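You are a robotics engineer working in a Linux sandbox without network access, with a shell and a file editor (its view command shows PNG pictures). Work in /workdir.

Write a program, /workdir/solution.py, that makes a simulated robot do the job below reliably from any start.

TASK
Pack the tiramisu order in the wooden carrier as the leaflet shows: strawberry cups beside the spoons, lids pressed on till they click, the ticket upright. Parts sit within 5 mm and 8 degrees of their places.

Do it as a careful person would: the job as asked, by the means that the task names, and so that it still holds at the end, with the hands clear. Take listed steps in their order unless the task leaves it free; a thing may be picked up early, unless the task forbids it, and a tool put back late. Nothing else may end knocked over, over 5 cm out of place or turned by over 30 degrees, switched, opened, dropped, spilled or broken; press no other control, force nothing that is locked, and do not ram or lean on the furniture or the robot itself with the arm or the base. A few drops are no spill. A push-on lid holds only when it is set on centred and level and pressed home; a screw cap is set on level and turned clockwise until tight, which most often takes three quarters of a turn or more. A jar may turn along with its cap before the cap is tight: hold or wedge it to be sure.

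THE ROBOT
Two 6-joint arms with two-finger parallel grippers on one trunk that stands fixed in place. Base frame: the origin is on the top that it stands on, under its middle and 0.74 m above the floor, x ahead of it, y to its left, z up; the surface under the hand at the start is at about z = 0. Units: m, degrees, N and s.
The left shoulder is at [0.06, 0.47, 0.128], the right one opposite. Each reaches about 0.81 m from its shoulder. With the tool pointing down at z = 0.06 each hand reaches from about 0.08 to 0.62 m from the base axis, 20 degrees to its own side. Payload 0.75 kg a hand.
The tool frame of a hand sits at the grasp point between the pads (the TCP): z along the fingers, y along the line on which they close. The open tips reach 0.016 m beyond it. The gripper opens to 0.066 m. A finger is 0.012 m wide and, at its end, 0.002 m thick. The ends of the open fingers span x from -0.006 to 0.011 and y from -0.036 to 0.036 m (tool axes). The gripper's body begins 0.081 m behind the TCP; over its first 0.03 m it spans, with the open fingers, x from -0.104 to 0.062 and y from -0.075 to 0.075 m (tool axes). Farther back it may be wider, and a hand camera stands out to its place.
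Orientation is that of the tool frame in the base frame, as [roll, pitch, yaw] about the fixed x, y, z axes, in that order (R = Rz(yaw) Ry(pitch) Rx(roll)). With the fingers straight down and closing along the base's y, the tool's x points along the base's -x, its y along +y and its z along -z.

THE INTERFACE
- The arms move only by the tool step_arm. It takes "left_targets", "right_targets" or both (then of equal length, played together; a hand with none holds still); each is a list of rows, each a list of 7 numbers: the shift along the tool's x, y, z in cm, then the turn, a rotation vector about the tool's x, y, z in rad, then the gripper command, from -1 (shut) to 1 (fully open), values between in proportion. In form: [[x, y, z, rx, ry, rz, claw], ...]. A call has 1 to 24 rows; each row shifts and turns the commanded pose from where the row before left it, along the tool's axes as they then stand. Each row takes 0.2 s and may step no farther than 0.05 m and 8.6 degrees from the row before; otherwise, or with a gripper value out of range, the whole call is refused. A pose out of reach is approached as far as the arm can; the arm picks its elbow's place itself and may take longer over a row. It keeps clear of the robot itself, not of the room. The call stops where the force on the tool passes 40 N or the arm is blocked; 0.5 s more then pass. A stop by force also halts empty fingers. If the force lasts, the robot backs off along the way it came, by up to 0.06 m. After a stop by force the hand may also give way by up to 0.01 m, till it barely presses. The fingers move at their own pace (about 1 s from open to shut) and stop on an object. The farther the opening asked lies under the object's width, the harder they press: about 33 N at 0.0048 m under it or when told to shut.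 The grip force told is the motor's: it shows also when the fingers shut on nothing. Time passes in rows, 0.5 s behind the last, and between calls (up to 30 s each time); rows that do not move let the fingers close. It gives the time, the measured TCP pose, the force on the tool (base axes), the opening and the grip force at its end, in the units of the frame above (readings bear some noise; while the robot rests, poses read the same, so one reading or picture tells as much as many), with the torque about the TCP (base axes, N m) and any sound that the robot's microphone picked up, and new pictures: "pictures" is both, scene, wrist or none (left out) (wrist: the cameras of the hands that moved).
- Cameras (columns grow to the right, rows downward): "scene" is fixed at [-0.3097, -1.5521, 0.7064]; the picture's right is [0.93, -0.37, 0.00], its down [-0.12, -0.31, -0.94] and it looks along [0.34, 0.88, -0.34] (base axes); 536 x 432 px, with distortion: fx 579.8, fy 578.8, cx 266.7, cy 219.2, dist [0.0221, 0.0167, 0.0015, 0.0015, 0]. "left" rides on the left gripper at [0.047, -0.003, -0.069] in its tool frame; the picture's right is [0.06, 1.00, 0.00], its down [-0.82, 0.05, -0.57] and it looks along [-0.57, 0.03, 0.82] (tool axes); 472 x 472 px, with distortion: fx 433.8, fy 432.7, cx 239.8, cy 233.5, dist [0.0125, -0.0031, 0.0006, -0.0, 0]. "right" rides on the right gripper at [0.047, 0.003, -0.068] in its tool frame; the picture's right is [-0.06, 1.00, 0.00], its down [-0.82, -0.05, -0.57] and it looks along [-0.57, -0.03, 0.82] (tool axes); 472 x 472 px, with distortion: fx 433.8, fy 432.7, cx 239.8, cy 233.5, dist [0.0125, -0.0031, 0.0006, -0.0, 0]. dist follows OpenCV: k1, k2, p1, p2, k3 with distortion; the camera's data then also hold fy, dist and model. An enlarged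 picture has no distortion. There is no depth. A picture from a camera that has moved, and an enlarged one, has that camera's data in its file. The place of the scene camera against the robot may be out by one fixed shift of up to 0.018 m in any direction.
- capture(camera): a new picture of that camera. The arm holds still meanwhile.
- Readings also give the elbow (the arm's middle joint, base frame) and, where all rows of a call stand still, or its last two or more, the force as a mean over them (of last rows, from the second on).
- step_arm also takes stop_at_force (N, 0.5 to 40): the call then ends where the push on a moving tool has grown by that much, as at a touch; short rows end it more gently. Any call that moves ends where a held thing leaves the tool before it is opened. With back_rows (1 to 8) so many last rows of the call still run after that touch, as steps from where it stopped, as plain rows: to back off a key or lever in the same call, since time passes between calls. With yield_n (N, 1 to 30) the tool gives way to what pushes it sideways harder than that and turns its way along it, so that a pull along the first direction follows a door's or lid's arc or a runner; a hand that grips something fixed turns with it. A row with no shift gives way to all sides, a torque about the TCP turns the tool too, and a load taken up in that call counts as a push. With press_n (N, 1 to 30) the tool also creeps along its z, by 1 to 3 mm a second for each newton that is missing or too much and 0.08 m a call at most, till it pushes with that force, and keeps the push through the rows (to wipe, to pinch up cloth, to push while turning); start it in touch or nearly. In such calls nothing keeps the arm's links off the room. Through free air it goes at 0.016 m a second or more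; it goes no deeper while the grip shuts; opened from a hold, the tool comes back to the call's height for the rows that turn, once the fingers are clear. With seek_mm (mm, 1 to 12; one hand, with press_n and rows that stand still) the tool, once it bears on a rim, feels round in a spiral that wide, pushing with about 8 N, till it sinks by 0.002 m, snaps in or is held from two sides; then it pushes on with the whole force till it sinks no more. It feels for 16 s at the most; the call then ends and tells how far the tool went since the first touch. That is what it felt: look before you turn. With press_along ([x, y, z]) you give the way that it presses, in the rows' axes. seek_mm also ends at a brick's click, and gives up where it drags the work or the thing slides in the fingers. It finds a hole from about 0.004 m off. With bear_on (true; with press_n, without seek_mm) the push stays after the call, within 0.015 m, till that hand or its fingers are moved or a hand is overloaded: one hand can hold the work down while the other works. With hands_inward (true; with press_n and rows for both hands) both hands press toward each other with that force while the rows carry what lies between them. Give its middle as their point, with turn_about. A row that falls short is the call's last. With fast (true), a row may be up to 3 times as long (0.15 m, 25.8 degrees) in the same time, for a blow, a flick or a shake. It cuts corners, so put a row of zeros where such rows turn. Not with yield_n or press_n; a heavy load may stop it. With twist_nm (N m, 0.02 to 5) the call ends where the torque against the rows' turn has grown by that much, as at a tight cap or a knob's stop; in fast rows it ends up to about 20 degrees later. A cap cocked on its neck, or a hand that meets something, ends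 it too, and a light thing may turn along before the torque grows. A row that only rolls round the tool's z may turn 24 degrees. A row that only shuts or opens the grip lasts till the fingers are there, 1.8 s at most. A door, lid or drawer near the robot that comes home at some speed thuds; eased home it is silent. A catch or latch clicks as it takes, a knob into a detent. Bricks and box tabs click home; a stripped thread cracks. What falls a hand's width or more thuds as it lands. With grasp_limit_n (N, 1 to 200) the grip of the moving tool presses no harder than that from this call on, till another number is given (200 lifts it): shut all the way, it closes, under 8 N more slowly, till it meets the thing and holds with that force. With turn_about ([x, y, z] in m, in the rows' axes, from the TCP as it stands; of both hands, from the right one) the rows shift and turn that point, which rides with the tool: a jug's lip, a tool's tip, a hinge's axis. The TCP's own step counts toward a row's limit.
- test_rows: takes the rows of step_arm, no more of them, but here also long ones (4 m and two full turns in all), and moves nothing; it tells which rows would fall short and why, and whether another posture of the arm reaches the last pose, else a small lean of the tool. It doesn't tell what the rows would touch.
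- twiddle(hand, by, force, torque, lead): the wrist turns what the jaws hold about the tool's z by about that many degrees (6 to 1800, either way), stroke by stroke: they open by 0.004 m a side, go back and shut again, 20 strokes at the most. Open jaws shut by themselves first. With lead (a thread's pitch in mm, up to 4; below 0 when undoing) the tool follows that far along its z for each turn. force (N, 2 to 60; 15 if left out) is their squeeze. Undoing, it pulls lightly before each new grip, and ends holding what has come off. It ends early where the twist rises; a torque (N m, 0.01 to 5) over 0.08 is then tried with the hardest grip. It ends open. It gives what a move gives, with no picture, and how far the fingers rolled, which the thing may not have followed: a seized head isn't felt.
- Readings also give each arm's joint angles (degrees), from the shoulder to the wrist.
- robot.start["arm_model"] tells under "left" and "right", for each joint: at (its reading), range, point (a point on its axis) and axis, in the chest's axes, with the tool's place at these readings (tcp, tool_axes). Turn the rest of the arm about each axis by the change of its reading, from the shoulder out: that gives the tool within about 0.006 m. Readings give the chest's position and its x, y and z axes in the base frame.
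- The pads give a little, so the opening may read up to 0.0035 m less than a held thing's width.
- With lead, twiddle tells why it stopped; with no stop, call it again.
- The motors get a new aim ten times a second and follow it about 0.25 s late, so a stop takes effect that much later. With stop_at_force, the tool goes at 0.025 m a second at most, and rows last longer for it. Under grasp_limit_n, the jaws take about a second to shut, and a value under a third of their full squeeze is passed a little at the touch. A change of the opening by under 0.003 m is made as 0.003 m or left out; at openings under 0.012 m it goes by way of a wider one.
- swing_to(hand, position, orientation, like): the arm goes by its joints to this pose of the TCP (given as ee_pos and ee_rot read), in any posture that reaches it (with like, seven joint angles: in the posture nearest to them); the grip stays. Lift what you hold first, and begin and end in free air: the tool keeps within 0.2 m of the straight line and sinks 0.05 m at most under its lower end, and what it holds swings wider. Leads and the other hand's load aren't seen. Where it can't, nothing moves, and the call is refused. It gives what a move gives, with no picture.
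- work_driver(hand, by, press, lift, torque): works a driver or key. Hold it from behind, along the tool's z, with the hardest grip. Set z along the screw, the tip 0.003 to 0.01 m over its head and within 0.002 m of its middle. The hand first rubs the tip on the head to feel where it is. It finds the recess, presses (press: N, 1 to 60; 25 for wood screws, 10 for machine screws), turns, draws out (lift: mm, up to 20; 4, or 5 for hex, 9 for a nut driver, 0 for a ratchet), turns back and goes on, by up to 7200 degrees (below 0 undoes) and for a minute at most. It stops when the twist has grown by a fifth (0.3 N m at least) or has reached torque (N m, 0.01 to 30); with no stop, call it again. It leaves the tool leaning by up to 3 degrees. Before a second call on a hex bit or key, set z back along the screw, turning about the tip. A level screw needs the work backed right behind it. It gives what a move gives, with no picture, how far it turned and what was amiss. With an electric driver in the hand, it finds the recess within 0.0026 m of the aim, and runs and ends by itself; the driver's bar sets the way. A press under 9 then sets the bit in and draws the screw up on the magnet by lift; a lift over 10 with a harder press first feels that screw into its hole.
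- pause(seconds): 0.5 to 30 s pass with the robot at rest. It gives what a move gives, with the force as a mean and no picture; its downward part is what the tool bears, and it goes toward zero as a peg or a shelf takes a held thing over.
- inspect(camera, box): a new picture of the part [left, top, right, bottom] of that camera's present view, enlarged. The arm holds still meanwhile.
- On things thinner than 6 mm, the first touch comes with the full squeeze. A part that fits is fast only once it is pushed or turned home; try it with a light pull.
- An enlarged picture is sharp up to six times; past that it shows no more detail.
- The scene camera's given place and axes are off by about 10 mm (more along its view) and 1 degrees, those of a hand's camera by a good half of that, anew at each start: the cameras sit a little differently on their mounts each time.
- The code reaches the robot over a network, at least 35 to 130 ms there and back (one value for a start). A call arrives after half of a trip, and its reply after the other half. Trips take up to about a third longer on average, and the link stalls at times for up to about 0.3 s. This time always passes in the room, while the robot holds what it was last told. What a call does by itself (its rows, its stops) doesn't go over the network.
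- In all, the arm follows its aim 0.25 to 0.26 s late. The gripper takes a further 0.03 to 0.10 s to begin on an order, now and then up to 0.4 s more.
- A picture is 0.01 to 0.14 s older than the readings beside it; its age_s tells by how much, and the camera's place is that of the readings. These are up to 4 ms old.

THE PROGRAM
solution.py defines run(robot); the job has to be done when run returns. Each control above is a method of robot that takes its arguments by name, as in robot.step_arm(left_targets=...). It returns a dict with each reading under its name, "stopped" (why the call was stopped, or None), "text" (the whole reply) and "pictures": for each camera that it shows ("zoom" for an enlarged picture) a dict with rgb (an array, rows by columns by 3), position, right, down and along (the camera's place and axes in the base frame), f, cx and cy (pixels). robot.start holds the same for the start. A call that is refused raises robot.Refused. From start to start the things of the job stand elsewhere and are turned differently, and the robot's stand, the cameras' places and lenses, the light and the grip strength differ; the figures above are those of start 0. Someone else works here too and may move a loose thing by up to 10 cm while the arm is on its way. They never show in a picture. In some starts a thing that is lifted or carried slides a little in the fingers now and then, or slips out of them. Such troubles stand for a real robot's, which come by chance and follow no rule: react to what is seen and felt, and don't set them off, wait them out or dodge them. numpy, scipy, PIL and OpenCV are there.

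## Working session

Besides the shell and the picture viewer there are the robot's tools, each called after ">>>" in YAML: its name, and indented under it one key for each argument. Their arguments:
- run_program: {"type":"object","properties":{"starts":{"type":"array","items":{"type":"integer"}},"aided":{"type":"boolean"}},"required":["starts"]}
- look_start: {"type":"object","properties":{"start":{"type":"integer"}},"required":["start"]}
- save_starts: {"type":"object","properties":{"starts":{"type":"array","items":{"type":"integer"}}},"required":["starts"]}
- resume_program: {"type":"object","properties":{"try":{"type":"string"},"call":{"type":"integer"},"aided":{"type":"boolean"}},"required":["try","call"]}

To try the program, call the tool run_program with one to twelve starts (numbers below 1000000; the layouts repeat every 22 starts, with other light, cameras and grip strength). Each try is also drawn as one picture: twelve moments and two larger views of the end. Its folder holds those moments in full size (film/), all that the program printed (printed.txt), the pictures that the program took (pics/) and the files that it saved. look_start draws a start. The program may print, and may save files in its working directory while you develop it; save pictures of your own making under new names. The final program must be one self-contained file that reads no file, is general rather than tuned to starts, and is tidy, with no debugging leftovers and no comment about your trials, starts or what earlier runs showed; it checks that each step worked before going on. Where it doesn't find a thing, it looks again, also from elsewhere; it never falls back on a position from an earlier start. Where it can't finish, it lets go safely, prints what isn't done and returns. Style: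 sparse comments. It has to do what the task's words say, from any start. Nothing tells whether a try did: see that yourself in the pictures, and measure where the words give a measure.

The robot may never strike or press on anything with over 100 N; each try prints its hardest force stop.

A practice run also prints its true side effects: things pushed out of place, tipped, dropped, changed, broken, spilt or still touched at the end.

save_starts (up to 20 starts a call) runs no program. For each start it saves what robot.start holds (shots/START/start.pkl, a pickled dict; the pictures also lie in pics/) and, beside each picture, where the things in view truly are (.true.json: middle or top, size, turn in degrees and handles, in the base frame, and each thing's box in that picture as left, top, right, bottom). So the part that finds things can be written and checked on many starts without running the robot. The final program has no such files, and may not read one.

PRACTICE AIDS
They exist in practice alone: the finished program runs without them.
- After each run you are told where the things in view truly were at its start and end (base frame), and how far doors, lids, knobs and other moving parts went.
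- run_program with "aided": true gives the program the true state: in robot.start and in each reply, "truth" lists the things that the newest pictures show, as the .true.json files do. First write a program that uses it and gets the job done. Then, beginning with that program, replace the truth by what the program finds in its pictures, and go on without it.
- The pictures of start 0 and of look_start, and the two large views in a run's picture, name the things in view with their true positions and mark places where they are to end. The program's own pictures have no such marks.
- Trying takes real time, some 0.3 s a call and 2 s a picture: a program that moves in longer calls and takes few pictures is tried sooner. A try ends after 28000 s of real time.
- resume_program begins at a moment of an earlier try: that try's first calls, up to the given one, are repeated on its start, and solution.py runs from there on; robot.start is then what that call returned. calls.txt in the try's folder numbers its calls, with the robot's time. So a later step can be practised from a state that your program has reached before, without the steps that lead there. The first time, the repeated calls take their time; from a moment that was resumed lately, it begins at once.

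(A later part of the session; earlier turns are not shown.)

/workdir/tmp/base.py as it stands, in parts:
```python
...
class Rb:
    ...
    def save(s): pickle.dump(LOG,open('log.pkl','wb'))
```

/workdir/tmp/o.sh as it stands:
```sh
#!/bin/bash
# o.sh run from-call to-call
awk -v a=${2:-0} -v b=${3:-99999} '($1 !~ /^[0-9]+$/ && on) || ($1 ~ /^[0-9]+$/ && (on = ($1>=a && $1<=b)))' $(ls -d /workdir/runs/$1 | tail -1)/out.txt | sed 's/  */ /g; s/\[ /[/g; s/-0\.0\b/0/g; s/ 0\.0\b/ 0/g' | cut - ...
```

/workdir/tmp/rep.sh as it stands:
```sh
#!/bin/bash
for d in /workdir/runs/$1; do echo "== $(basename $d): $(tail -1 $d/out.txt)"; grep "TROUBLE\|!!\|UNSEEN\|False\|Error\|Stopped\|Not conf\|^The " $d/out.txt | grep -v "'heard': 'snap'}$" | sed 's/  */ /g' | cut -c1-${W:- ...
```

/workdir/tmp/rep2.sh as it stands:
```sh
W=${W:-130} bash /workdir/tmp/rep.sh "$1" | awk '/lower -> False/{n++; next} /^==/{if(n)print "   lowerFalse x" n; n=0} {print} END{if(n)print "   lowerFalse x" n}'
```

>>> run_program:
  starts: [88,89,90,91,92,93,94,95,96,97,98,99]

```text
start 88: the program ran to its end; ended at 1145 s after 843 calls; force stops 0; side effects: none; picture: runs/042_start88/film.png
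truly, at the start (base frame, m): wooden dessert carrier middle [0.331, 0.049, 0.02], turned -90.0 degrees; ice pack middle [0.249, 0.537, 0.012], turned -105.0 degrees; card pot holder middle [0.279, 0.31, 0.029], turned 170.0 degrees; coffee tiramisu cup middle [0.163, -0.015, 0.03], turned 14.0 degrees; strawberry tiramisu cup middle [0.238, -0.121, 0.03], turned 66.0 degrees; coffee tiramisu cup middle [0.345, -0.115, 0.03], turned -39.0 degrees; strawberry tiramisu cup middle [0.335, -0.212, 0.03], turned -148.0 degrees; wooden dessert spoon middle [0.502, 0.465, 0.053], turned -90.0 degrees; wooden dessert spoon middle [0.502, 0.425, 0.053], turned -90.0 degrees; wooden dessert spoon middle [0.497, 0.385, 0.053], turned -90.0 degrees; wooden dessert spoon middle [0.502, 0.345, 0.053], turned -90.0 degrees; order ticket middle [0.501, 0.265, 0.049], turned -90.0 degrees; domed lid middle [0.193, -0.303, 0.008], turned 133.0 degrees; domed lid middle [0.433, -0.426, 0.008], turned -30.0 degrees; domed lid middle [0.444, -0.147, 0.008], turned -82.0 degrees; domed lid middle [0.469, -0.259, 0.008], turned -108.0 degrees
truly, at the end (base frame, m): wooden dessert carrier middle [0.332, 0.047, 0.02], turned -89.0 degrees; card pot holder middle [0.325, 0.058, 0.06], turned 90.0 degrees; coffee tiramisu cup middle [0.371, 0.1, 0.035], turned 72.0 degrees; strawberry tiramisu cup middle [0.278, 0.017, 0.035], turned 38.0 degrees; coffee tiramisu cup middle [0.278, 0.099, 0.035], turned -53.0 degrees; strawberry tiramisu cup middle [0.373, 0.017, 0.035], turned -172.0 degrees; wooden dessert spoon middle [0.309, -0.052, 0.055], turned -89.0 degrees; wooden dessert spoon middle [0.268, -0.053, 0.055], turned -89.0 degrees; wooden dessert spoon middle [0.348, -0.054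, 0.055], turned -90.0 degrees; wooden dessert spoon middle [0.387, -0.052, 0.055], turned -90.0 degrees; order ticket middle [0.427, 0.058, 0.063], turned -89.0 degrees; domed lid middle [0.278, 0.099, 0.066], turned -151.0 degrees; domed lid middle [0.371, 0.1, 0.066], turned 23.0 degrees; domed lid middle [0.278, 0.017, 0.066], turned -81.0 degrees; domed lid middle [0.373, 0.017, 0.066], turned -120.0 degrees; bread tray middle [0.255, -0.81, 0.015], turned -90.0 degrees

start 89: the program ran to its end; ended at 1174 s after 821 calls; force stops 0; side effects: none; picture: runs/042_start89/film.png
truly, at the start (base frame, m): wooden dessert carrier middle [0.36, 0.068, 0.02], turned -175.0 degrees; ice pack middle [0.268, 0.539, 0.012], turned -97.0 degrees; card pot holder middle [0.271, 0.315, 0.029], turned -103.0 degrees; coffee tiramisu cup middle [0.14, -0.035, 0.03], turned -154.0 degrees; strawberry tiramisu cup middle [0.187, -0.237, 0.03], turned 122.0 degrees; coffee tiramisu cup middle [0.331, -0.115, 0.03], turned 14.0 degrees; strawberry tiramisu cup middle [0.304, -0.22, 0.03], turned 91.0 degrees; wooden dessert spoon middle [0.503, 0.465, 0.053], turned -90.0 degrees; wooden dessert spoon middle [0.503, 0.425, 0.053], turned -90.0 degrees; wooden dessert spoon middle [0.497, 0.385, 0.053], turned -90.0 degrees; wooden dessert spoon middle [0.503, 0.345, 0.053], turned -90.0 degrees; order ticket middle [0.502, 0.265, 0.049], turned -90.0 degrees; domed lid middle [0.24, -0.374, 0.008], turned 111.0 degrees; domed lid middle [0.367, -0.368, 0.008], turned 106.0 degrees; domed lid middle [0.447, -0.129, 0.008], turned 115.0 degrees; domed lid middle [0.422, -0.229, 0.008], turned -13.0 degrees
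truly, at the end (base frame, m): wooden dessert carrier middle [0.275, 0.045, 0.02], turned -175.0 degrees; ice pack middle [0.285, 0.052, 0.017], turned -174.0 degrees; card pot holder middle [0.285, 0.053, 0.06], turned 6.0 degrees; coffee tiramisu cup middle [0.321, 0.106, 0.035], turned 150.0 degrees; strawberry tiramisu cup middle [0.237, 0.095, 0.035], turned 159.0 degrees; coffee tiramisu cup middle [0.333, 0.009, 0.035], turned 35.0 degrees; strawberry tiramisu cup middle [0.246, 0.0, 0.035], turned 111.0 degrees; wooden dessert spoon middle [0.181, -0.016, 0.055], turned -174.0 degrees; wooden dessert spoon middle [0.176, 0.024, 0.055], turned -174.0 degrees; wooden dessert spoon middle [0.174, 0.061, 0.055], turned -175.0 degrees; wooden dessert spoon middle [0.17, 0.1, 0.055], turned -174.0 degrees; order ticket middle [0.294, -0.05, 0.063], turned -175.0 degrees; domed lid middle [0.246, 0.0, 0.066], turned 146.0 degrees; domed lid middle [0.321, 0.106, 0.066], turned -176.0 degrees; domed lid middle [0.237, 0.095, 0.066], turned 145.0 degrees; domed lid middle [0.333, 0.009, 0.066], turned 20.0 degrees

start 90: the program ran to its end; ended at 1097 s after 825 calls; force stops 0; side effects: none; picture: runs/042_start90/film.png
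truly, at the start (base frame, m): wooden dessert carrier middle [0.347, 0.07, 0.02], turned -90.0 degrees; ice pack middle [0.292, 0.588, 0.012], turned 2.0 degrees; card pot holder middle [0.281, 0.342, 0.029], turned -69.0 degrees; coffee tiramisu cup middle [0.295, -0.092, 0.03], turned -135.0 degrees; strawberry tiramisu cup middle [0.171, -0.188, 0.03], turned 94.0 degrees; coffee tiramisu cup middle [0.387, -0.12, 0.03], turned -125.0 degrees; strawberry tiramisu cup middle [0.25, -0.215, 0.03], turned -124.0 degrees; wooden dessert spoon middle [0.502, 0.465, 0.053], turned -90.0 degrees; wooden dessert spoon middle [0.502, 0.425, 0.053], turned -90.0 degrees; wooden dessert spoon middle [0.497, 0.385, 0.053], turned -90.0 degrees; wooden dessert spoon middle [0.502, 0.345, 0.053], turned -90.0 degrees; order ticket middle [0.501, 0.265, 0.049], turned -90.0 degrees; domed lid middle [0.196, -0.367, 0.008], turned 55.0 degrees; domed lid middle [0.327, -0.422, 0.008], turned 140.0 degrees; domed lid middle [0.468, -0.123, 0.008], turned -77.0 degrees; domed lid middle [0.381, -0.3, 0.008], turned -4.0 degrees
truly, at the end (base frame, m): wooden dessert carrier middle [0.347, 0.07, 0.02], turned -90.0 degrees; card pot holder middle [0.341, 0.081, 0.06], turned -90.0 degrees; coffee tiramisu cup middle [0.388, 0.122, 0.035], turned -75.0 degrees; strawberry tiramisu cup middle [0.389, 0.041, 0.035], turned -41.0 degrees; strawberry tiramisu cup middle [0.292, 0.039, 0.035], turned -138.0 degrees; wooden dessert spoon middle [0.402, -0.03, 0.055], turned -90.0 degrees; wooden dessert spoon middle [0.277, -0.03, 0.055], turned -90.0 degrees; order ticket middle [0.442, 0.079, 0.063], turned -91.0 degrees; domed lid middle [0.293, 0.122, 0.066], turned -127.0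 degrees; domed lid middle [0.389, 0.041, 0.066], turned -176.0 degrees; domed lid middle [0.388, 0.122, 0.066], turned -123.0 degrees; bread tray middle [0.255, -0.81, 0.015], turned -90.0 degrees

start 91: the program ran to its end; ended at 1074 s after 810 calls; force stops 0; side effects: none; picture: runs/042_start91/film.png
truly, at the start (base frame, m): wooden dessert carrier middle [0.297, -0.032, 0.02], turned -88.0 degrees; ice pack middle [0.266, 0.441, 0.012], turned 152.0 degrees; card pot holder middle [0.215, 0.226, 0.029], turned 64.0 degrees; coffee tiramisu cup middle [0.072, -0.297, 0.03], turned 131.0 degrees; strawberry tiramisu cup middle [0.204, -0.402, 0.03], turned 117.0 degrees; coffee tiramisu cup middle [0.122, -0.089, 0.03], turned -38.0 degrees; strawberry tiramisu cup middle [0.197, -0.259, 0.03], turned -157.0 degrees; wooden dessert spoon middle [0.403, 0.365, 0.053], turned -90.0 degrees; wooden dessert spoon middle [0.403, 0.325, 0.053], turned -90.0 degrees; wooden dessert spoon middle [0.397, 0.285, 0.053], turned -90.0 degrees; wooden dessert spoon middle [0.403, 0.245, 0.053], turned -90.0 degrees; order ticket middle [0.402, 0.165, 0.049], turned -90.0 degrees; domed lid middle [0.218, -0.501, 0.008], turned 44.0 degrees; domed lid middle [0.413, -0.431, 0.008], turned -118.0 degrees; domed lid middle [0.373, -0.224, 0.008], turned -60.0 degrees; domed lid middle [0.361, -0.344, 0.008], turned -78.0 degrees
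truly, at the end (base frame, m): wooden dessert carrier middle [0.297, -0.032, 0.02], turned -88.0 degrees; card pot holder middle [0.29, -0.022, 0.06], turned 92.0 degrees; coffee tiramisu cup middle [0.336, 0.022, 0.035], turned 88.0 degrees; strawberry tiramisu cup middle [0.242, -0.065, 0.035], turned 118.0 degrees; coffee tiramisu cup middle [0.242, 0.018, 0.035], turned 23.0 degrees; strawberry tiramisu cup middle [0.339, -0.061, 0.035], turned 156.0 degrees; wooden dessert spoon middle [0.236, -0.135, 0.055], turned -88.0 degrees; wooden dessert spoon middle [0.356, -0.13, 0.055], turned -88.0 degrees; wooden dessert spoon middle [0.276, -0.133, 0.055], turned -88.0 degrees; wooden dessert spoon middle [0.315, -0.133, 0.055], turned -89.0 degrees; order ticket middle [0.392, -0.019, 0.063], turned -88.0 degrees; domed lid middle [0.242, 0.018, 0.066], turned 31.0 degrees; domed lid middle [0.242, -0.065, 0.066], turned -71.0 degrees; domed lid middle [0.339, -0.061, 0.066], turned -72.0 degrees; domed lid middle [0.336, 0.022, 0.066], turned -62.0 degrees

start 92: the program ran to its end; ended at 1142 s after 854 calls; force stops 0; side effects: none; picture: runs/042_start92/film.png
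truly, at the start (base frame, m): wooden dessert carrier middle [0.261, 0.065, 0.02], turned 150.0 degrees; ice pack middle [0.4, 0.549, 0.012], turned -124.0 degrees; card pot holder middle [0.358, 0.335, 0.029], turned -93.0 degrees; coffee tiramisu cup middle [0.281, -0.172, 0.03], turned 110.0 degrees; strawberry tiramisu cup middle [0.191, -0.209, 0.03], turned 34.0 degrees; coffee tiramisu cup middle [0.38, -0.139, 0.03], turned -16.0 degrees; strawberry tiramisu cup middle [0.379, -0.244, 0.03], turned 12.0 degrees; wooden dessert spoon middle [0.503, 0.465, 0.053], turned -90.0 degrees; wooden dessert spoon middle [0.503, 0.425, 0.053], turned -90.0 degrees; wooden dessert spoon middle [0.497, 0.385, 0.053], turned -90.0 degrees; wooden dessert spoon middle [0.503, 0.345, 0.053], turned -90.0 degrees; order ticket middle [0.502, 0.265, 0.049], turned -90.0 degrees; domed lid middle [0.183, -0.366, 0.008], turned -7.0 degrees; domed lid middle [0.385, -0.353, 0.008], turned 87.0 degrees; domed lid middle [0.468, -0.106, 0.008], turned -124.0 degrees; domed lid middle [0.478, -0.218, 0.008], turned -90.0 degrees
truly, at the end (base frame, m): wooden dessert carrier middle [0.261, 0.066, 0.02], turned 150.0 degrees; card pot holder middle [0.274, 0.068, 0.06], turned -30.0 degrees; coffee tiramisu cup middle [0.335, 0.09, 0.035], turned 125.0 degrees; coffee tiramisu cup middle [0.286, 0.005, 0.035], turned -1.0 degrees; strawberry tiramisu cup middle [0.26, 0.132, 0.035], turned 58.0 degrees; wooden dessert spoon middle [0.147, 0.067, 0.055], turned 150.0 degrees; wooden dessert spoon middle [0.206, 0.172, 0.055], turned 150.0 degrees; order ticket middle [0.224, -0.022, 0.063], turned 150.0 degrees; domed lid middle [0.335, 0.09, 0.066], turned 158.0 degrees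; domed lid middle [0.286, 0.005, 0.066], turned 131.0 degrees; domed lid middle [0.213, 0.049, 0.066], turned -95.0 degrees; domed lid middle [0.26, 0.132, 0.066], turned -44.0 degrees; bread tray middle [0.255, -0.81, 0.015], turned -90.0 degrees

start 93: the program ran to its end; ended at 1106 s after 783 calls; force stops 0; side effects: none; picture: runs/042_start93/film.png
truly, at the start (base frame, m): wooden dessert carrier middle [0.294, 0.089, 0.02], turned 101.0 degrees; ice pack middle [0.372, 0.597, 0.012], turned 128.0 degrees; card pot holder middle [0.285, 0.364, 0.029], turned -139.0 degrees; coffee tiramisu cup middle [0.185, -0.124, 0.03], turned 108.0 degrees; strawberry tiramisu cup middle [0.269, -0.167, 0.03], turned -69.0 degrees; coffee tiramisu cup middle [0.367, -0.131, 0.03], turned 0.0 degrees; strawberry tiramisu cup middle [0.377, -0.219, 0.03], turned 52.0 degrees; wooden dessert spoon middle [0.502, 0.465, 0.053], turned -90.0 degrees; wooden dessert spoon middle [0.502, 0.425, 0.053], turned -90.0 degrees; wooden dessert spoon middle [0.497, 0.385, 0.053], turned -90.0 degrees; wooden dessert spoon middle [0.502, 0.345, 0.053], turned -90.0 degrees; order ticket middle [0.501, 0.265, 0.049], turned -90.0 degrees; domed lid middle [0.158, -0.286, 0.008], turned -85.0 degrees; domed lid middle [0.274, -0.385, 0.008], turned 158.0 degrees; domed lid middle [0.454, -0.115, 0.008], turned -84.0 degrees; domed lid middle [0.471, -0.243, 0.008], turned -123.0 degrees
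truly, at the end (base frame, m): wooden dessert carrier middle [0.294, 0.089, 0.02], turned 101.0 degrees; ice pack middle [0.302, 0.081, 0.017], turned 101.0 degrees; card pot holder middle [0.303, 0.082, 0.06], turned 101.0 degrees; coffee tiramisu cup middle [0.263, 0.031, 0.035], turned 74.0 degrees; strawberry tiramisu cup middle [0.341, 0.133, 0.035], turned -133.0 degrees; coffee tiramisu cup middle [0.359, 0.052, 0.035], turned -19.0 degrees; strawberry tiramisu cup middle [0.247, 0.115, 0.035], turned 49.0 degrees; wooden dessert spoon middle [0.22, 0.177, 0.055], turned -79.0 degrees; wooden dessert spoon middle [0.265, 0.185, 0.055], turned -79.0 degrees; wooden dessert spoon middle [0.299, 0.193, 0.055], turned -79.0 degrees; wooden dessert spoon middle [0.338, 0.201, 0.055], turned -79.0 degrees; order ticket middle [0.203, 0.062, 0.063], turned 101.0 degrees; domed lid middle [0.263, 0.031, 0.066], turned -90.0 degrees; domed lid middle [0.359, 0.052, 0.066], turned -178.0 degrees; domed lid middle [0.247, 0.115, 0.066], turned -75.0 degrees; domed lid middle [0.341, 0.133, 0.066], turned -143.0 degrees

start 94: the program ran to its end; ended at 1121 s after 806 calls; force stops 0; side effects: none; picture: runs/042_start94/film.png
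truly, at the start (base frame, m): wooden dessert carrier middle [0.311, 0.013, 0.02], turned 45.0 degrees; ice pack middle [0.352, 0.523, 0.012], turned -145.0 degrees; card pot holder middle [0.25, 0.328, 0.029], turned 115.0 degrees; coffee tiramisu cup middle [0.238, -0.181, 0.03], turned -97.0 degrees; strawberry tiramisu cup middle [0.084, -0.15, 0.03], turned 135.0 degrees; coffee tiramisu cup middle [0.32, -0.185, 0.03], turned -10.0 degrees; strawberry tiramisu cup middle [0.295, -0.312, 0.03], turned 106.0 degrees; wooden dessert spoon middle [0.453, 0.415, 0.053], turned -90.0 degrees; wooden dessert spoon middle [0.453, 0.375, 0.053], turned -90.0 degrees; wooden dessert spoon middle [0.447, 0.335, 0.053], turned -90.0 degrees; wooden dessert spoon middle [0.453, 0.295, 0.053], turned -90.0 degrees; order ticket middle [0.452, 0.215, 0.049], turned -90.0 degrees; domed lid middle [0.205, -0.368, 0.008], turned 75.0 degrees; domed lid middle [0.429, -0.19, 0.008], turned -80.0 degrees; domed lid middle [0.415, -0.309, 0.008], turned -8.0 degrees; leaflet middle [0.589, -0.078, 0.133], turned -91.0 degrees
truly, at the end (base frame, m): wooden dessert carrier middle [0.311, 0.013, 0.02], turned 45.0 degrees; ice pack middle [0.31, 0.001, 0.017], turned 45.0 degrees; card pot holder middle [0.309, 0.002, 0.06], turned 45.0 degrees; coffee tiramisu cup middle [0.245, 0.004, 0.035], turned 64.0 degrees; strawberry tiramisu cup middle [0.306, 0.066, 0.035], turned -179.0 degrees; order ticket middle [0.237, 0.074, 0.063], turned 44.0 degrees; domed lid middle [0.245, 0.004, 0.066], turned 135.0 degrees; domed lid middle [0.313, -0.062, 0.066], turned 64.0 degrees; domed lid middle [0.374, -0.001, 0.066], turned -20.0 degrees; domed lid middle [0.306, 0.066, 0.066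], turned 53.0 degrees

start 95: the program ran to its end; ended at 1100 s after 773 calls; force stops 0; side effects: none; picture: runs/042_start95/film.png
truly, at the start (base frame, m): wooden dessert carrier middle [0.316, 0.09, 0.02], turned -92.0 degrees; ice pack middle [0.474, 0.524, 0.012], turned -176.0 degrees; card pot holder middle [0.255, 0.366, 0.029], turned 178.0 degrees; coffee tiramisu cup middle [0.263, -0.105, 0.03], turned 74.0 degrees; strawberry tiramisu cup middle [0.202, -0.192, 0.03], turned 90.0 degrees; coffee tiramisu cup middle [0.377, -0.075, 0.03], turned -38.0 degrees; strawberry tiramisu cup middle [0.29, -0.191, 0.03], turned 42.0 degrees; wooden dessert spoon middle [0.503, 0.465, 0.053], turned -90.0 degrees; wooden dessert spoon middle [0.503, 0.425, 0.053], turned -90.0 degrees; wooden dessert spoon middle [0.497, 0.385, 0.053], turned -90.0 degrees; wooden dessert spoon middle [0.503, 0.345, 0.053], turned -90.0 degrees; order ticket middle [0.502, 0.265, 0.049], turned -90.0 degrees; domed lid middle [0.122, -0.318, 0.008], turned -135.0 degrees; domed lid middle [0.433, -0.328, 0.008], turned 5.0 degrees; domed lid middle [0.474, -0.068, 0.008], turned 89.0 degrees; domed lid middle [0.429, -0.22, 0.008], turned 174.0 degrees
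truly, at the end (base frame, m): wooden dessert carrier middle [0.316, 0.09, 0.02], turned -92.0 degrees; ice pack middle [0.31, 0.101, 0.017], turned 88.0 degrees; card pot holder middle [0.309, 0.1, 0.06], turned 88.0 degrees; coffee tiramisu cup middle [0.263, 0.146, 0.035], turned 102.0 degrees; strawberry tiramisu cup middle [0.261, 0.061, 0.035], turned 72.0 degrees; coffee tiramisu cup middle [0.358, 0.139, 0.035], turned 20.0 degrees; strawberry tiramisu cup middle [0.355, 0.057, 0.035], turned -64.0 degrees; wooden dessert spoon middle [0.368, -0.012, 0.055], turned -92.0 degrees; wooden dessert spoon middle [0.327, -0.011, 0.055], turned -92.0 degrees; wooden dessert spoon middle [0.284, -0.01, 0.055], turned -92.0 degrees; wooden dessert spoon middle [0.247, -0.007, 0.055], turned -92.0 degrees; order ticket middle [0.412, 0.097, 0.063], turned -92.0 degrees; domed lid middle [0.263, 0.146, 0.066], turned -17.0 degrees; domed lid middle [0.358, 0.139, 0.066], turned 63.0 degrees; domed lid middle [0.355, 0.057, 0.066], turned 57.0 degrees; domed lid middle [0.261, 0.061, 0.066], turned -176.0 degrees

start 96: the program ran to its end; ended at 1125 s after 816 calls; force stops 0; side effects: none; picture: runs/042_start96/film.png
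truly, at the start (base frame, m): wooden dessert carrier middle [0.319, 0.066, 0.02], turned -84.0 degrees; ice pack middle [0.279, 0.535, 0.012], turned 113.0 degrees; card pot holder middle [0.254, 0.306, 0.029], turned -94.0 degrees; coffee tiramisu cup middle [0.134, -0.011, 0.03], turned -67.0 degrees; strawberry tiramisu cup middle [0.128, -0.147, 0.03], turned -24.0 degrees; coffee tiramisu cup middle [0.227, -0.124, 0.03], turned 32.0 degrees; strawberry tiramisu cup middle [0.326, -0.119, 0.03], turned 17.0 degrees; wooden dessert spoon middle [0.453, 0.465, 0.053], turned -90.0 degrees; wooden dessert spoon middle [0.453, 0.425, 0.053], turned -90.0 degrees; wooden dessert spoon middle [0.447, 0.385, 0.053], turned -90.0 degrees; wooden dessert spoon middle [0.453, 0.345, 0.053], turned -90.0 degrees; order ticket middle [0.452, 0.265, 0.049], turned -90.0 degrees; domed lid middle [0.177, -0.285, 0.008], turned -130.0 degrees; domed lid middle [0.335, -0.424, 0.008], turned -36.0 degrees; domed lid middle [0.425, -0.139, 0.008], turned 172.0 degrees; domed lid middle [0.396, -0.313, 0.008], turned -174.0 degrees
truly, at the end (base frame, m): wooden dessert carrier middle [0.319, 0.066, 0.02], turned -84.0 degrees; card pot holder middle [0.311, 0.077, 0.06], turned -84.0 degrees; strawberry tiramisu cup middle [0.363, 0.042, 0.035], turned -79.0 degrees; coffee tiramisu cup middle [0.257, 0.115, 0.035], turned 23.0 degrees; strawberry tiramisu cup middle [0.267, 0.031, 0.035], turned -7.0 degrees; wooden dessert spoon middle [0.34, -0.032, 0.055], turned -84.0 degrees; wooden dessert spoon middle [0.305, -0.036, 0.055], turned -84.0 degrees; wooden dessert spoon middle [0.266, -0.039, 0.055], turned -84.0 degrees; wooden dessert spoon middle [0.384, -0.028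, 0.055], turned -83.0 degrees; order ticket middle [0.41, 0.085, 0.062], turned -84.0 degrees; domed lid middle [0.267, 0.031, 0.066], turned -135.0 degrees; domed lid middle [0.257, 0.115, 0.066], turned 59.0 degrees; domed lid middle [0.363, 0.042, 0.066], turned 138.0 degrees; domed lid middle [0.353, 0.124, 0.066], turned -123.0 degrees

start 97: the program ran to its end; ended at 1097 s after 790 calls; force stops 0; side effects: none; picture: runs/042_start97/film.png
truly, at the start (base frame, m): wooden dessert carrier middle [0.321, 0.073, 0.02], turned 178.0 degrees; ice pack middle [0.406, 0.521, 0.012], turned 122.0 degrees; card pot holder middle [0.318, 0.297, 0.029], turned -82.0 degrees; coffee tiramisu cup middle [0.231, -0.09, 0.03], turned 155.0 degrees; strawberry tiramisu cup middle [0.144, -0.165, 0.03], turned 62.0 degrees; coffee tiramisu cup middle [0.347, -0.148, 0.03], turned 6.0 degrees; strawberry tiramisu cup middle [0.308, -0.291, 0.03], turned 128.0 degrees; wooden dessert spoon middle [0.502, 0.465, 0.053], turned -90.0 degrees; wooden dessert spoon middle [0.502, 0.425, 0.053], turned -90.0 degrees; wooden dessert spoon middle [0.497, 0.385, 0.053], turned -90.0 degrees; wooden dessert spoon middle [0.502, 0.345, 0.053], turned -90.0 degrees; order ticket middle [0.501, 0.265, 0.049], turned -90.0 degrees; domed lid middle [0.151, -0.348, 0.008], turned 98.0 degrees; domed lid middle [0.363, -0.391, 0.008], turned 12.0 degrees; domed lid middle [0.457, -0.107, 0.008], turned -111.0 degrees; domed lid middle [0.464, -0.271, 0.008], turned 72.0 degrees
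truly, at the end (base frame, m): wooden dessert carrier middle [0.322, 0.073, 0.02], turned 178.0 degrees; ice pack middle [0.332, 0.078, 0.017], turned 179.0 degrees; card pot holder middle [0.332, 0.08, 0.06], turned -2.0 degrees; coffee tiramisu cup middle [0.374, 0.128, 0.035], turned 167.0 degrees; strawberry tiramisu cup middle [0.288, 0.034, 0.035], turned 44.0 degrees; coffee tiramisu cup middle [0.374, 0.032, 0.035], turned 34.0 degrees; strawberry tiramisu cup middle [0.291, 0.129, 0.035], turned 170.0 degrees; wooden dessert spoon middle [0.22, 0.021, 0.055], turned 178.0 degrees; wooden dessert spoon middle [0.221, 0.061, 0.055], turned 178.0 degrees; wooden dessert spoon middle [0.222, 0.105, 0.055], turned 178.0 degrees; wooden dessert spoon middle [0.224, 0.141, 0.055], turned 178.0 degrees; order ticket middle [0.328, -0.021, 0.063], turned 178.0 degrees; domed lid middle [0.374, 0.128, 0.066], turned -69.0 degrees; domed lid middle [0.288, 0.034, 0.066], turned 68.0 degrees; domed lid middle [0.291, 0.129, 0.066], turned -80.0 degrees; domed lid middle [0.374, 0.032, 0.066], turned 100.0 degrees

start 98: the program ran to its end; ended at 1085 s after 787 calls; force stops 0; side effects: none; picture: runs/042_start98/film.png
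truly, at the start (base frame, m): wooden dessert carrier middle [0.319, -0.011, 0.02], turned -91.0 degrees; ice pack middle [0.488, 0.473, 0.012], turned 12.0 degrees; card pot holder middle [0.251, 0.264, 0.029], turned 180.0 degrees; coffee tiramisu cup middle [0.109, -0.093, 0.03], turned -162.0 degrees; strawberry tiramisu cup middle [0.268, -0.292, 0.03], turned 105.0 degrees; coffee tiramisu cup middle [0.352, -0.233, 0.03], turned -84.0 degrees; strawberry tiramisu cup middle [0.355, -0.379, 0.03], turned -117.0 degrees; wooden dessert spoon middle [0.503, 0.365, 0.053], turned -90.0 degrees; wooden dessert spoon middle [0.503, 0.325, 0.053], turned -90.0 degrees; wooden dessert spoon middle [0.497, 0.285, 0.053], turned -90.0 degrees; wooden dessert spoon middle [0.503, 0.245, 0.053], turned -90.0 degrees; order ticket middle [0.502, 0.165, 0.049], turned -90.0 degrees; domed lid middle [0.25, -0.413, 0.008], turned -74.0 degrees; domed lid middle [0.325, -0.529, 0.008], turned 36.0 degrees; domed lid middle [0.477, -0.218, 0.008], turned -106.0 degrees; domed lid middle [0.443, -0.327, 0.008], turned 148.0 degrees
truly, at the end (base frame, m): wooden dessert carrier middle [0.319, -0.011, 0.02], turned -91.0 degrees; ice pack middle [0.312, -0.002, 0.017], turned -91.0 degrees; card pot holder middle [0.311, 0.0, 0.06], turned 89.0 degrees; strawberry tiramisu cup middle [0.262, -0.042, 0.035], turned 91.0 degrees; strawberry tiramisu cup middle [0.358, -0.043, 0.035], turned -117.0 degrees; wooden dessert spoon middle [0.252, -0.109, 0.055], turned -91.0 degrees; wooden dessert spoon middle [0.373, -0.111, 0.055], turned -91.0 degrees; wooden dessert spoon middle [0.292, -0.111, 0.055], turned -91.0 degrees; wooden dessert spoon middle [0.332, -0.112,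 0.055], turned -91.0 degrees; order ticket middle [0.412, -0.003, 0.063], turned -91.0 degrees; domed lid middle [0.358, -0.043, 0.066], turned -62.0 degrees; domed lid middle [0.262, -0.042, 0.066], turned 95.0 degrees; domed lid middle [0.359, 0.043, 0.066], turned -92.0 degrees; domed lid middle [0.264, 0.044, 0.066], turned 165.0 degrees

start 99: the program ran to its end; ended at 1160 s after 830 calls; force stops 0; side effects: none; picture: runs/042_start99/film.png
truly, at the start (base frame, m): wooden dessert carrier middle [0.313, 0.079, 0.02], turned -88.0 degrees; ice pack middle [0.295, 0.536, 0.012], turned 32.0 degrees; card pot holder middle [0.314, 0.343, 0.029], turned -68.0 degrees; coffee tiramisu cup middle [0.194, -0.116, 0.03], turned -59.0 degrees; strawberry tiramisu cup middle [0.073, -0.227, 0.03], turned 42.0 degrees; coffee tiramisu cup middle [0.311, -0.129, 0.03], turned 49.0 degrees; strawberry tiramisu cup middle [0.374, -0.229, 0.03], turned -19.0 degrees; wooden dessert spoon middle [0.502, 0.465, 0.053], turned -90.0 degrees; wooden dessert spoon middle [0.502, 0.425, 0.053], turned -90.0 degrees; wooden dessert spoon middle [0.497, 0.385, 0.053], turned -90.0 degrees; wooden dessert spoon middle [0.502, 0.345, 0.053], turned -90.0 degrees; order ticket middle [0.501, 0.265, 0.049], turned -90.0 degrees; domed lid middle [0.198, -0.294, 0.008], turned 154.0 degrees; domed lid middle [0.295, -0.356, 0.008], turned 145.0 degrees; domed lid middle [0.421, -0.131, 0.008], turned 6.0 degrees; domed lid middle [0.445, -0.321, 0.008], turned -158.0 degrees
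truly, at the end (base frame, m): wooden dessert carrier middle [0.313, 0.08, 0.02], turned -88.0 degrees; card pot holder middle [0.305, 0.09, 0.06], turned -87.0 degrees; coffee tiramisu cup middle [0.353, 0.134, 0.035], turned 18.0 degrees; strawberry tiramisu cup middle [0.355, 0.052, 0.035], turned 58.0 degrees; coffee tiramisu cup middle [0.255, 0.13, 0.035], turned 86.0 degrees; strawberry tiramisu cup middle [0.259, 0.046, 0.035], turned -15.0 degrees; wooden dessert spoon middle [0.367, -0.018, 0.055], turned -88.0 degrees; wooden dessert spoon middle [0.328, -0.02, 0.055], turned -88.0 degrees; wooden dessert spoon middle [0.287, -0.022, 0.055], turned -88.0 degrees; wooden dessert spoon middle [0.248, -0.023, 0.055], turned -88.0 degrees; order ticket middle [0.408, 0.093, 0.063], turned -88.0 degrees; domed lid middle [0.255, 0.13, 0.066], turned -37.0 degrees; domed lid middle [0.259, 0.046, 0.066], turned 163.0 degrees; domed lid middle [0.355, 0.052, 0.066], turned -21.0 degrees; domed lid middle [0.353, 0.134, 0.066], turned 175.0 degrees; bread tray middle [0.255, -0.81, 0.015], turned -90.0 degrees
```

```bash
cd /workdir && bash tmp/rep2.sh '042_*'; for d in runs/042_*; do echo $d $(cat $d/printed.txt | head -3); done
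```

```text
== 042_start88:  843  1145 end, real 1381 s
 51 109 pick TROUBLE the ice pack isn't where it was
   lowerFalse x2
== 042_start89:  821  1174 end, real 1345 s
 580 827 pick TROUBLE the spoon isn't where it was
== 042_start90:  825  1097 end, real 1311 s
   lowerFalse x2
== 042_start91:  810  1074 end, real 1320 s
   lowerFalse x1
== 042_start92:  854  1142 end, real 1364 s
   lowerFalse x5
== 042_start93:  783  1106 end, real 1300 s
   lowerFalse x2
== 042_start94:  806  1121 end, real 1309 s
 502 711 !! step_arm None {'right hand out of reach, approached as far as the arm can': "row 1 (row 1: the arm would meet the robo
 503 712 !! step_arm None {'right hand out of reach, approached as far as the arm can': "row 1 (row 1: the arm would meet the robo
 505 714 pick TROUBLE the fingers missed the lid
   lowerFalse x2
== 042_start95:  773  1100 end, real 1274 s
== 042_start96:  816  1125 end, real 1329 s
   lowerFalse x2
== 042_start97:  790  1097 end, real 1259 s
   lowerFalse x1
== 042_start98:  787  1085 end, real 1230 s
== 042_start99:  830  1160 end, real 1351 s
 53 110 pick TROUBLE the ice pack isn't where it was
   lowerFalse x2
runs/042_start88
runs/042_start89
runs/042_start90
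runs/042_start91
runs/042_start92
runs/042_start93
runs/042_start94
runs/042_start95
runs/042_start96
runs/042_start97
runs/042_start98
runs/042_start99
```

```bash
cd /workdir && W=260 bash tmp/o.sh 042_start94 488 545 | head -50; grep -n "out of reach" runs/042_start94/out.txt | cut -c1-420; ls runs/042_start94/film | head -30
```

```text
 488 685 descend gate 8: 32.0/2.0 23.6/1.7 15.9/1.2 10.2/0.8 9.0/0.3 7.7/0.5 5.6/0.8 4.1/0.6 3.8/0.7 2.5/0.7!3 2.5/1.1!5 2.6/1.0!7 [-0.3 0.3 0]
 489 686 press [2 7 16] [0.0 0 0.1 0 0 0]
 490 687 press_on -> True
 490 687 check lid
 494 696 fit#357 l carrie OK 0.99/0.99 183 [-0.4 0 -0.2 0 0 0] 
 494 696 fit#358 l lid OK 1.00/1.00 72 [0.4 0.1 -0.1 0 0 0] 
 494 696 fit#359 l strawb BAD 0.00/0.00 0 [0 0 0 0 0 0] 
 494 696 fit#360 l strawb BAD 0.00/0.00 0 [0.0 0 0 0 0 0] 
 494 696 fit#361 l coffee OK 0.98/0.98 56 [0.5 0.3 0 0 0 0] 
 494 696 fit#362 l coffee BAD 0.00/0.00 0 [0 0 0 0 0 0] 
 494 696 pack lid 
 494 696 search lid
 497 703 fit#363 r lid OK 1.00/1.00 75 [0.2 -0.4 1.1 0 -0.1 0] 
 497 703 search -> True
 497 703 pick right lid tilt -16 w56
 499 707 fit#364 r lid OK 1.00/1.00 96 [-0.2 -0.8 1.9 -0.1 0 0] 
 502 711 !! step_arm None {'right hand out of reach, approached as far as the arm can': "row 1 (row 1: the arm would meet the robot's body; short by 0.003 m and 0 degrees)"}
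 502 711 descend gate 16: 27.8/0.1 22.5/0.7!10 22.3/0.4!-7 [0.1 0 0.1]
 503 712 !! step_arm None {'right hand out of reach, approached as far as the arm can': "row 1 (row 1: the arm would meet the robot's body; short by 0.003 m and 1.0 degrees)"}
 505 714 pick TROUBLE the fingers missed the lid
 505 714 recover 
 505 714 search carrier
 508 721 fit#365 l carrie OK 1.00/1.00 332 [-0.1 -0.5 0.1 -0.1 0 -0.1] 
 508 721 search -> True
 508 721 search lid
 511 727 fit#366 r lid OK 1.00/1.00 76 [0.1 1.3 0.7 0.1 0 0] 
 511 727 search -> True
 511 727 pick right lid tilt -16 w56
 513 731 fit#367 r lid OK 1.00/1.00 96 [0.3 -0.1 1.6 0 0 -0.2] 
 522 741 descend gate 16: 27.3/1.1 19.2/0.7 16.9/0.8 14.4/0.4 12.1/0.7 9.5/0.5 7.4/0.5!4 2.9/1.1 -0.3/0.4 [0.1 0 0.2]
 523 742 shut 55.5 F 8.6
 525 744 fit#368 r lid OK 0.84/0.85 66 [-0.2 -0.5 0.1 -0.9 1.6 0] 
 529 757 fit#369 l carrie OK 1.00/1.00 38 [0.9 0.7 0.1 0 0 0.1] 
 532 758 fit#370 l carrie OK 1.00/1.00 38 [0.8 0.8 -0.1 0.1 0 0.1] 
 532 758 fit#371 r lid OK 0.97/0.97 77 [-0.1 0 0.2 0 0.4 0] 
 532 758 fit#372 r carrie OK 1.00/1.00 28 [-0.3 0.7 -0.2 0 0 0] 
 532 758 fit#373 l lid OK 0.95/0.95 69 [-0.2 0 -1.3 1.2 -2.6 0.1] 
 540 767 descend gate 7: 19.2/0.5 14.7/1.2 12.7/0.4 10.1/0.8 8.0/0.4 3.9/0.7 1.9/0.7 0.7/1.1 -0.4/0.7 [0.1 0 0]
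 542 767 fit#374 l carrie OK 1.00/1.00 34 [0.6 0.6 0.1 0 0 0.1] 
 542 767 fit#375 r lid OK 0.96/0.96 76 [-0.1 -0.1 1.5 -0.8 1.8 0] 
 542 767 fit#376 r carrie BAD 1.00/1.00 19 [-0.5 0.8 -0.1 0 0 0] 
 542 767 fit#377 l lid BAD 0.00/0.00 0 [0 0 0 0 0 0] 
 542 767 lower -> True
 545 771 press_on right lid
279: 502   711 !! step_arm None {'right hand out of reach, approached as far as the arm can': "row 1 (row 1: the arm would meet the robot's body; short by 0.003 m and 0.0 degrees)"}
281: 503   712 !! step_arm None {'right hand out of reach, approached as far as the arm can': "row 1 (row 1: the arm would meet the robot's body; short by 0.003 m and 1.0 degrees)"}
00_0s.png
01_36s.png
02_91s.png
03_139s.png
04_200s.png
05_279s.png
06_349s.png
07_487s.png
08_673s.png
09_837s.png
10_979s.png
11_1121s.png
```

```bash
cd /workdir && grep -n "carrie" runs/042_start89/out.txt | awk '{print}' | cut -c1-150 | awk 'NR<8 || /BAD/ || /search/' | head -50
```

```text
2:  70   147 carrier [0.3 0.1] -174.74369272858982 []
12:  90   190    fit#395 r carrie OK 0.99/1.00 268 [ 0.1 -0.0  0.6 -0.1  0.0  0.0] 
13:  93   192    fit#396 r carrie OK 0.95/0.95 305 [ 0.2 -0.0  0.6 -0.1  0.0 -0.0] 
15:  93   192    fit#398 l carrie BAD 1.00/1.00 8 [-0.4 -0.0  0.5 -0.0  0.1 -0.0] 
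18: 105   203    fit#400 r carrie OK 1.00/1.00 282 [-0.1 -0.1  0.6 -0.2  0.0  0.0] 
20: 105   203    fit#402 l carrie BAD 0.00/0.00 0 [-0.2 -0.5  0.2 -0.0  0.0 -0.0] 
24: 112   215    fit#404 l carrie OK 1.00/1.00 110 [-0.8 -0.1  0.0  0.0 -0.1  0.0] 
38: 137   251    fit#412 l carrie BAD 0.00/0.00 0 [ 0.0  0.0  0.0  0.0 -0.0  0.0] 
43: 150   263    fit#416 l carrie BAD 0.00/0.00 0 [ 0.0  0.0  0.0  0.0  0.0 -0.0] 
99: 234   374    fit#454 r carrie BAD 0.62/0.62 5 [ 0.0 -0.1  0.0  0.0 -0.0 -0.0] 
211: 432   628    fit#524 r carrie BAD 0.50/0.50 4 [ 0.3 -0.3  0.3 -0.0 -0.0 -0.0] 
273: 535   767    fit#557 r carrie BAD 1.00/1.00 14 [ 0.2  0.1 -0.3  0.0 -0.0  0.0] 
278: 554   785    fit#561 r carrie BAD 0.88/0.88 7 [-0.3  0.3 -0.1  0.0  0.0  0.0] 
299: 580   827 search  carrier
387: 799  1145    fit#623 l carrie BAD 1.00/1.00 10 [-0.2 -0.6  0.3 -0.0  0.0  0.0] 
394: 814  1158    fit#629 l carrie BAD 0.47/0.47 15 [ 0.0 -0.3  0.5 -0.0  0.0  0.1] 
```

```bash
cd /workdir && ls tmp/*.py | tr '\n' ' '; python3 -c "
from PIL import Image
print(Image.open('runs/042_start94/film.png').size, Image.open('runs/042_start94/film/11_1121s.png').size)"; ls runs/042_start94 runs/042_start94/pics | tail -25
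```

```text
tmp/an1.py tmp/an2.py tmp/base.py tmp/bk.py tmp/cal.py tmp/cmove.py tmp/costs.py tmp/dev.py tmp/dry.py tmp/e1.py tmp/e2.py tmp/e3.py tmp/ed.py tmp/fin.py tmp/fv.py tmp/geo1.py tmp/geo2.py tmp/j.py tmp/kin.py tmp/logger.py tmp/mont.py tmp/moved.py tmp/mv.py tmp/pin.py tmp/pin2.py tmp/pl.py tmp/plot.py tmp/q1.py tmp/q2.py tmp/resume.py tmp/s1.py tmp/s2.py tmp/s3.py tmp/servo.py tmp/shapefit.py tmp/sheet.py tmp/side.py tmp/sink.py tmp/snap.py tmp/sol_021.py tmp/sres.py tmp/st.py tmp/t1.py tmp/t10.py tmp/t11.py tmp/t12.py tmp/t13.py tmp/t14.py tmp/t15.py tmp/t16.py tmp/t17.py tmp/t18.py tmp/t19.py tmp/t2.py tmp/t20.py tmp/t21.py tmp/t22.py tmp/t23.py tmp/t24.py tmp/t25.py tmp/t26.py tmp/t27.py tmp/t28.py tmp/t29.py tmp/t3.py tmp/t30.py tmp/t31.py tmp/t32.py tmp/t33.py tmp/t34.py tmp/t35.py tmp/t4.py tmp/t5.py tmp/t6.py tmp/t7.py tmp/t8.py tmp/t9.py tmp/t_back.py tmp/t_hand.py tmp/t_keep.py tmp/t_sl2.py tmp/t_slide.py tmp/tk.py tmp/tr.py tmp/undef.py tmp/vars.py tmp/why.py tmp/wide.py tmp/x1.py tmp/x2.py tmp/x3.py tmp/x4.py tmp/x5.py tmp/x6.py (1280, 1000) (640, 400)
783_left.png
784_right.json
784_right.png
801_left.json
801_left.png
802_right.json
802_right.png
806_right.json
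806_right.png
810_left.json
810_left.png
826_left.json
826_left.png
831_right.json
831_right.png
833_left.json
833_left.png
834_right.json
834_right.png
853_left.json
853_left.png
854_right.json
854_right.png
858_right.json
858_right.png
```

View /workdir/runs/042_start94/film.png

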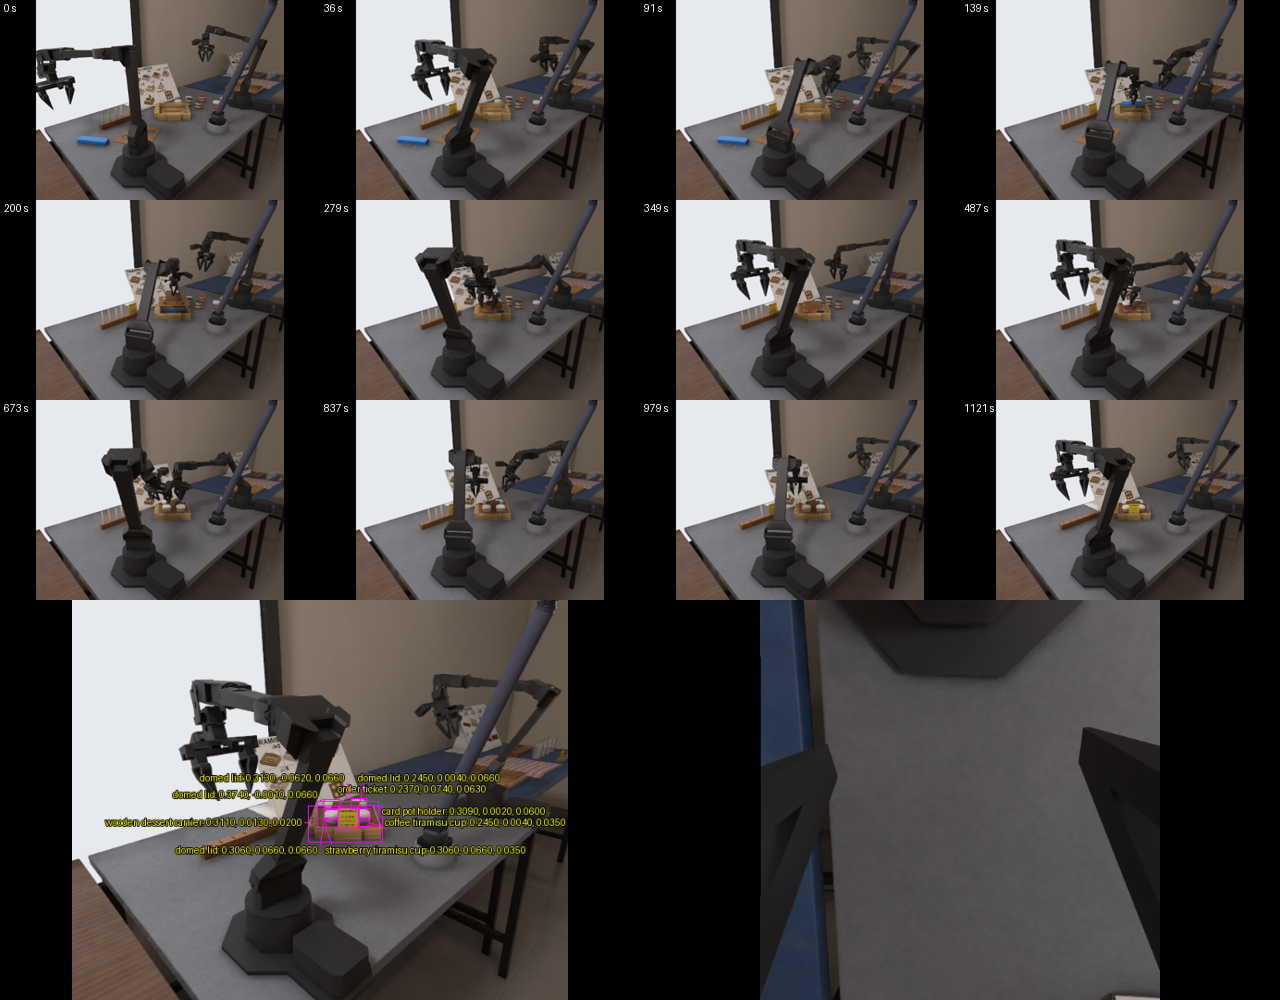

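```bash
cd /workdir && cat > tmp/last.py <<'E'
import sys,glob,os
from PIL import Image, ImageDraw
ds=sorted(glob.glob('runs/'+sys.argv[1]),key=lambda d:int(d.split('start')[1])); k=int(sys.argv[2]) if len(sys.argv)>2 else 1
S=400; n=len(ds); cols=4; M=Image.new('RGB',(S*cols,S*((n+cols-1)//cols)))
for i,d in enumerate(ds):
    ps=sorted([p for p in glob.glob(d+'/pics/*.png') if 'scene' not in p],key=lambda p:int(os.path.basename(p).split('_')[0]))
    im=Image.open(ps[-k]).convert('RGB').resize((S,S),Image.LANCZOS); ImageDraw.Draw(im).text((4,4),d.split('/')[1]+' '+os.path.basename(ps[-k]),fill=(0,255,0))
    M.paste(im,(S*(i%cols),S*(i//cols)))
M.save('tmp/m.png')
E
python3 tmp/last.py '042_*' && echo ok
```

```text
ok
```

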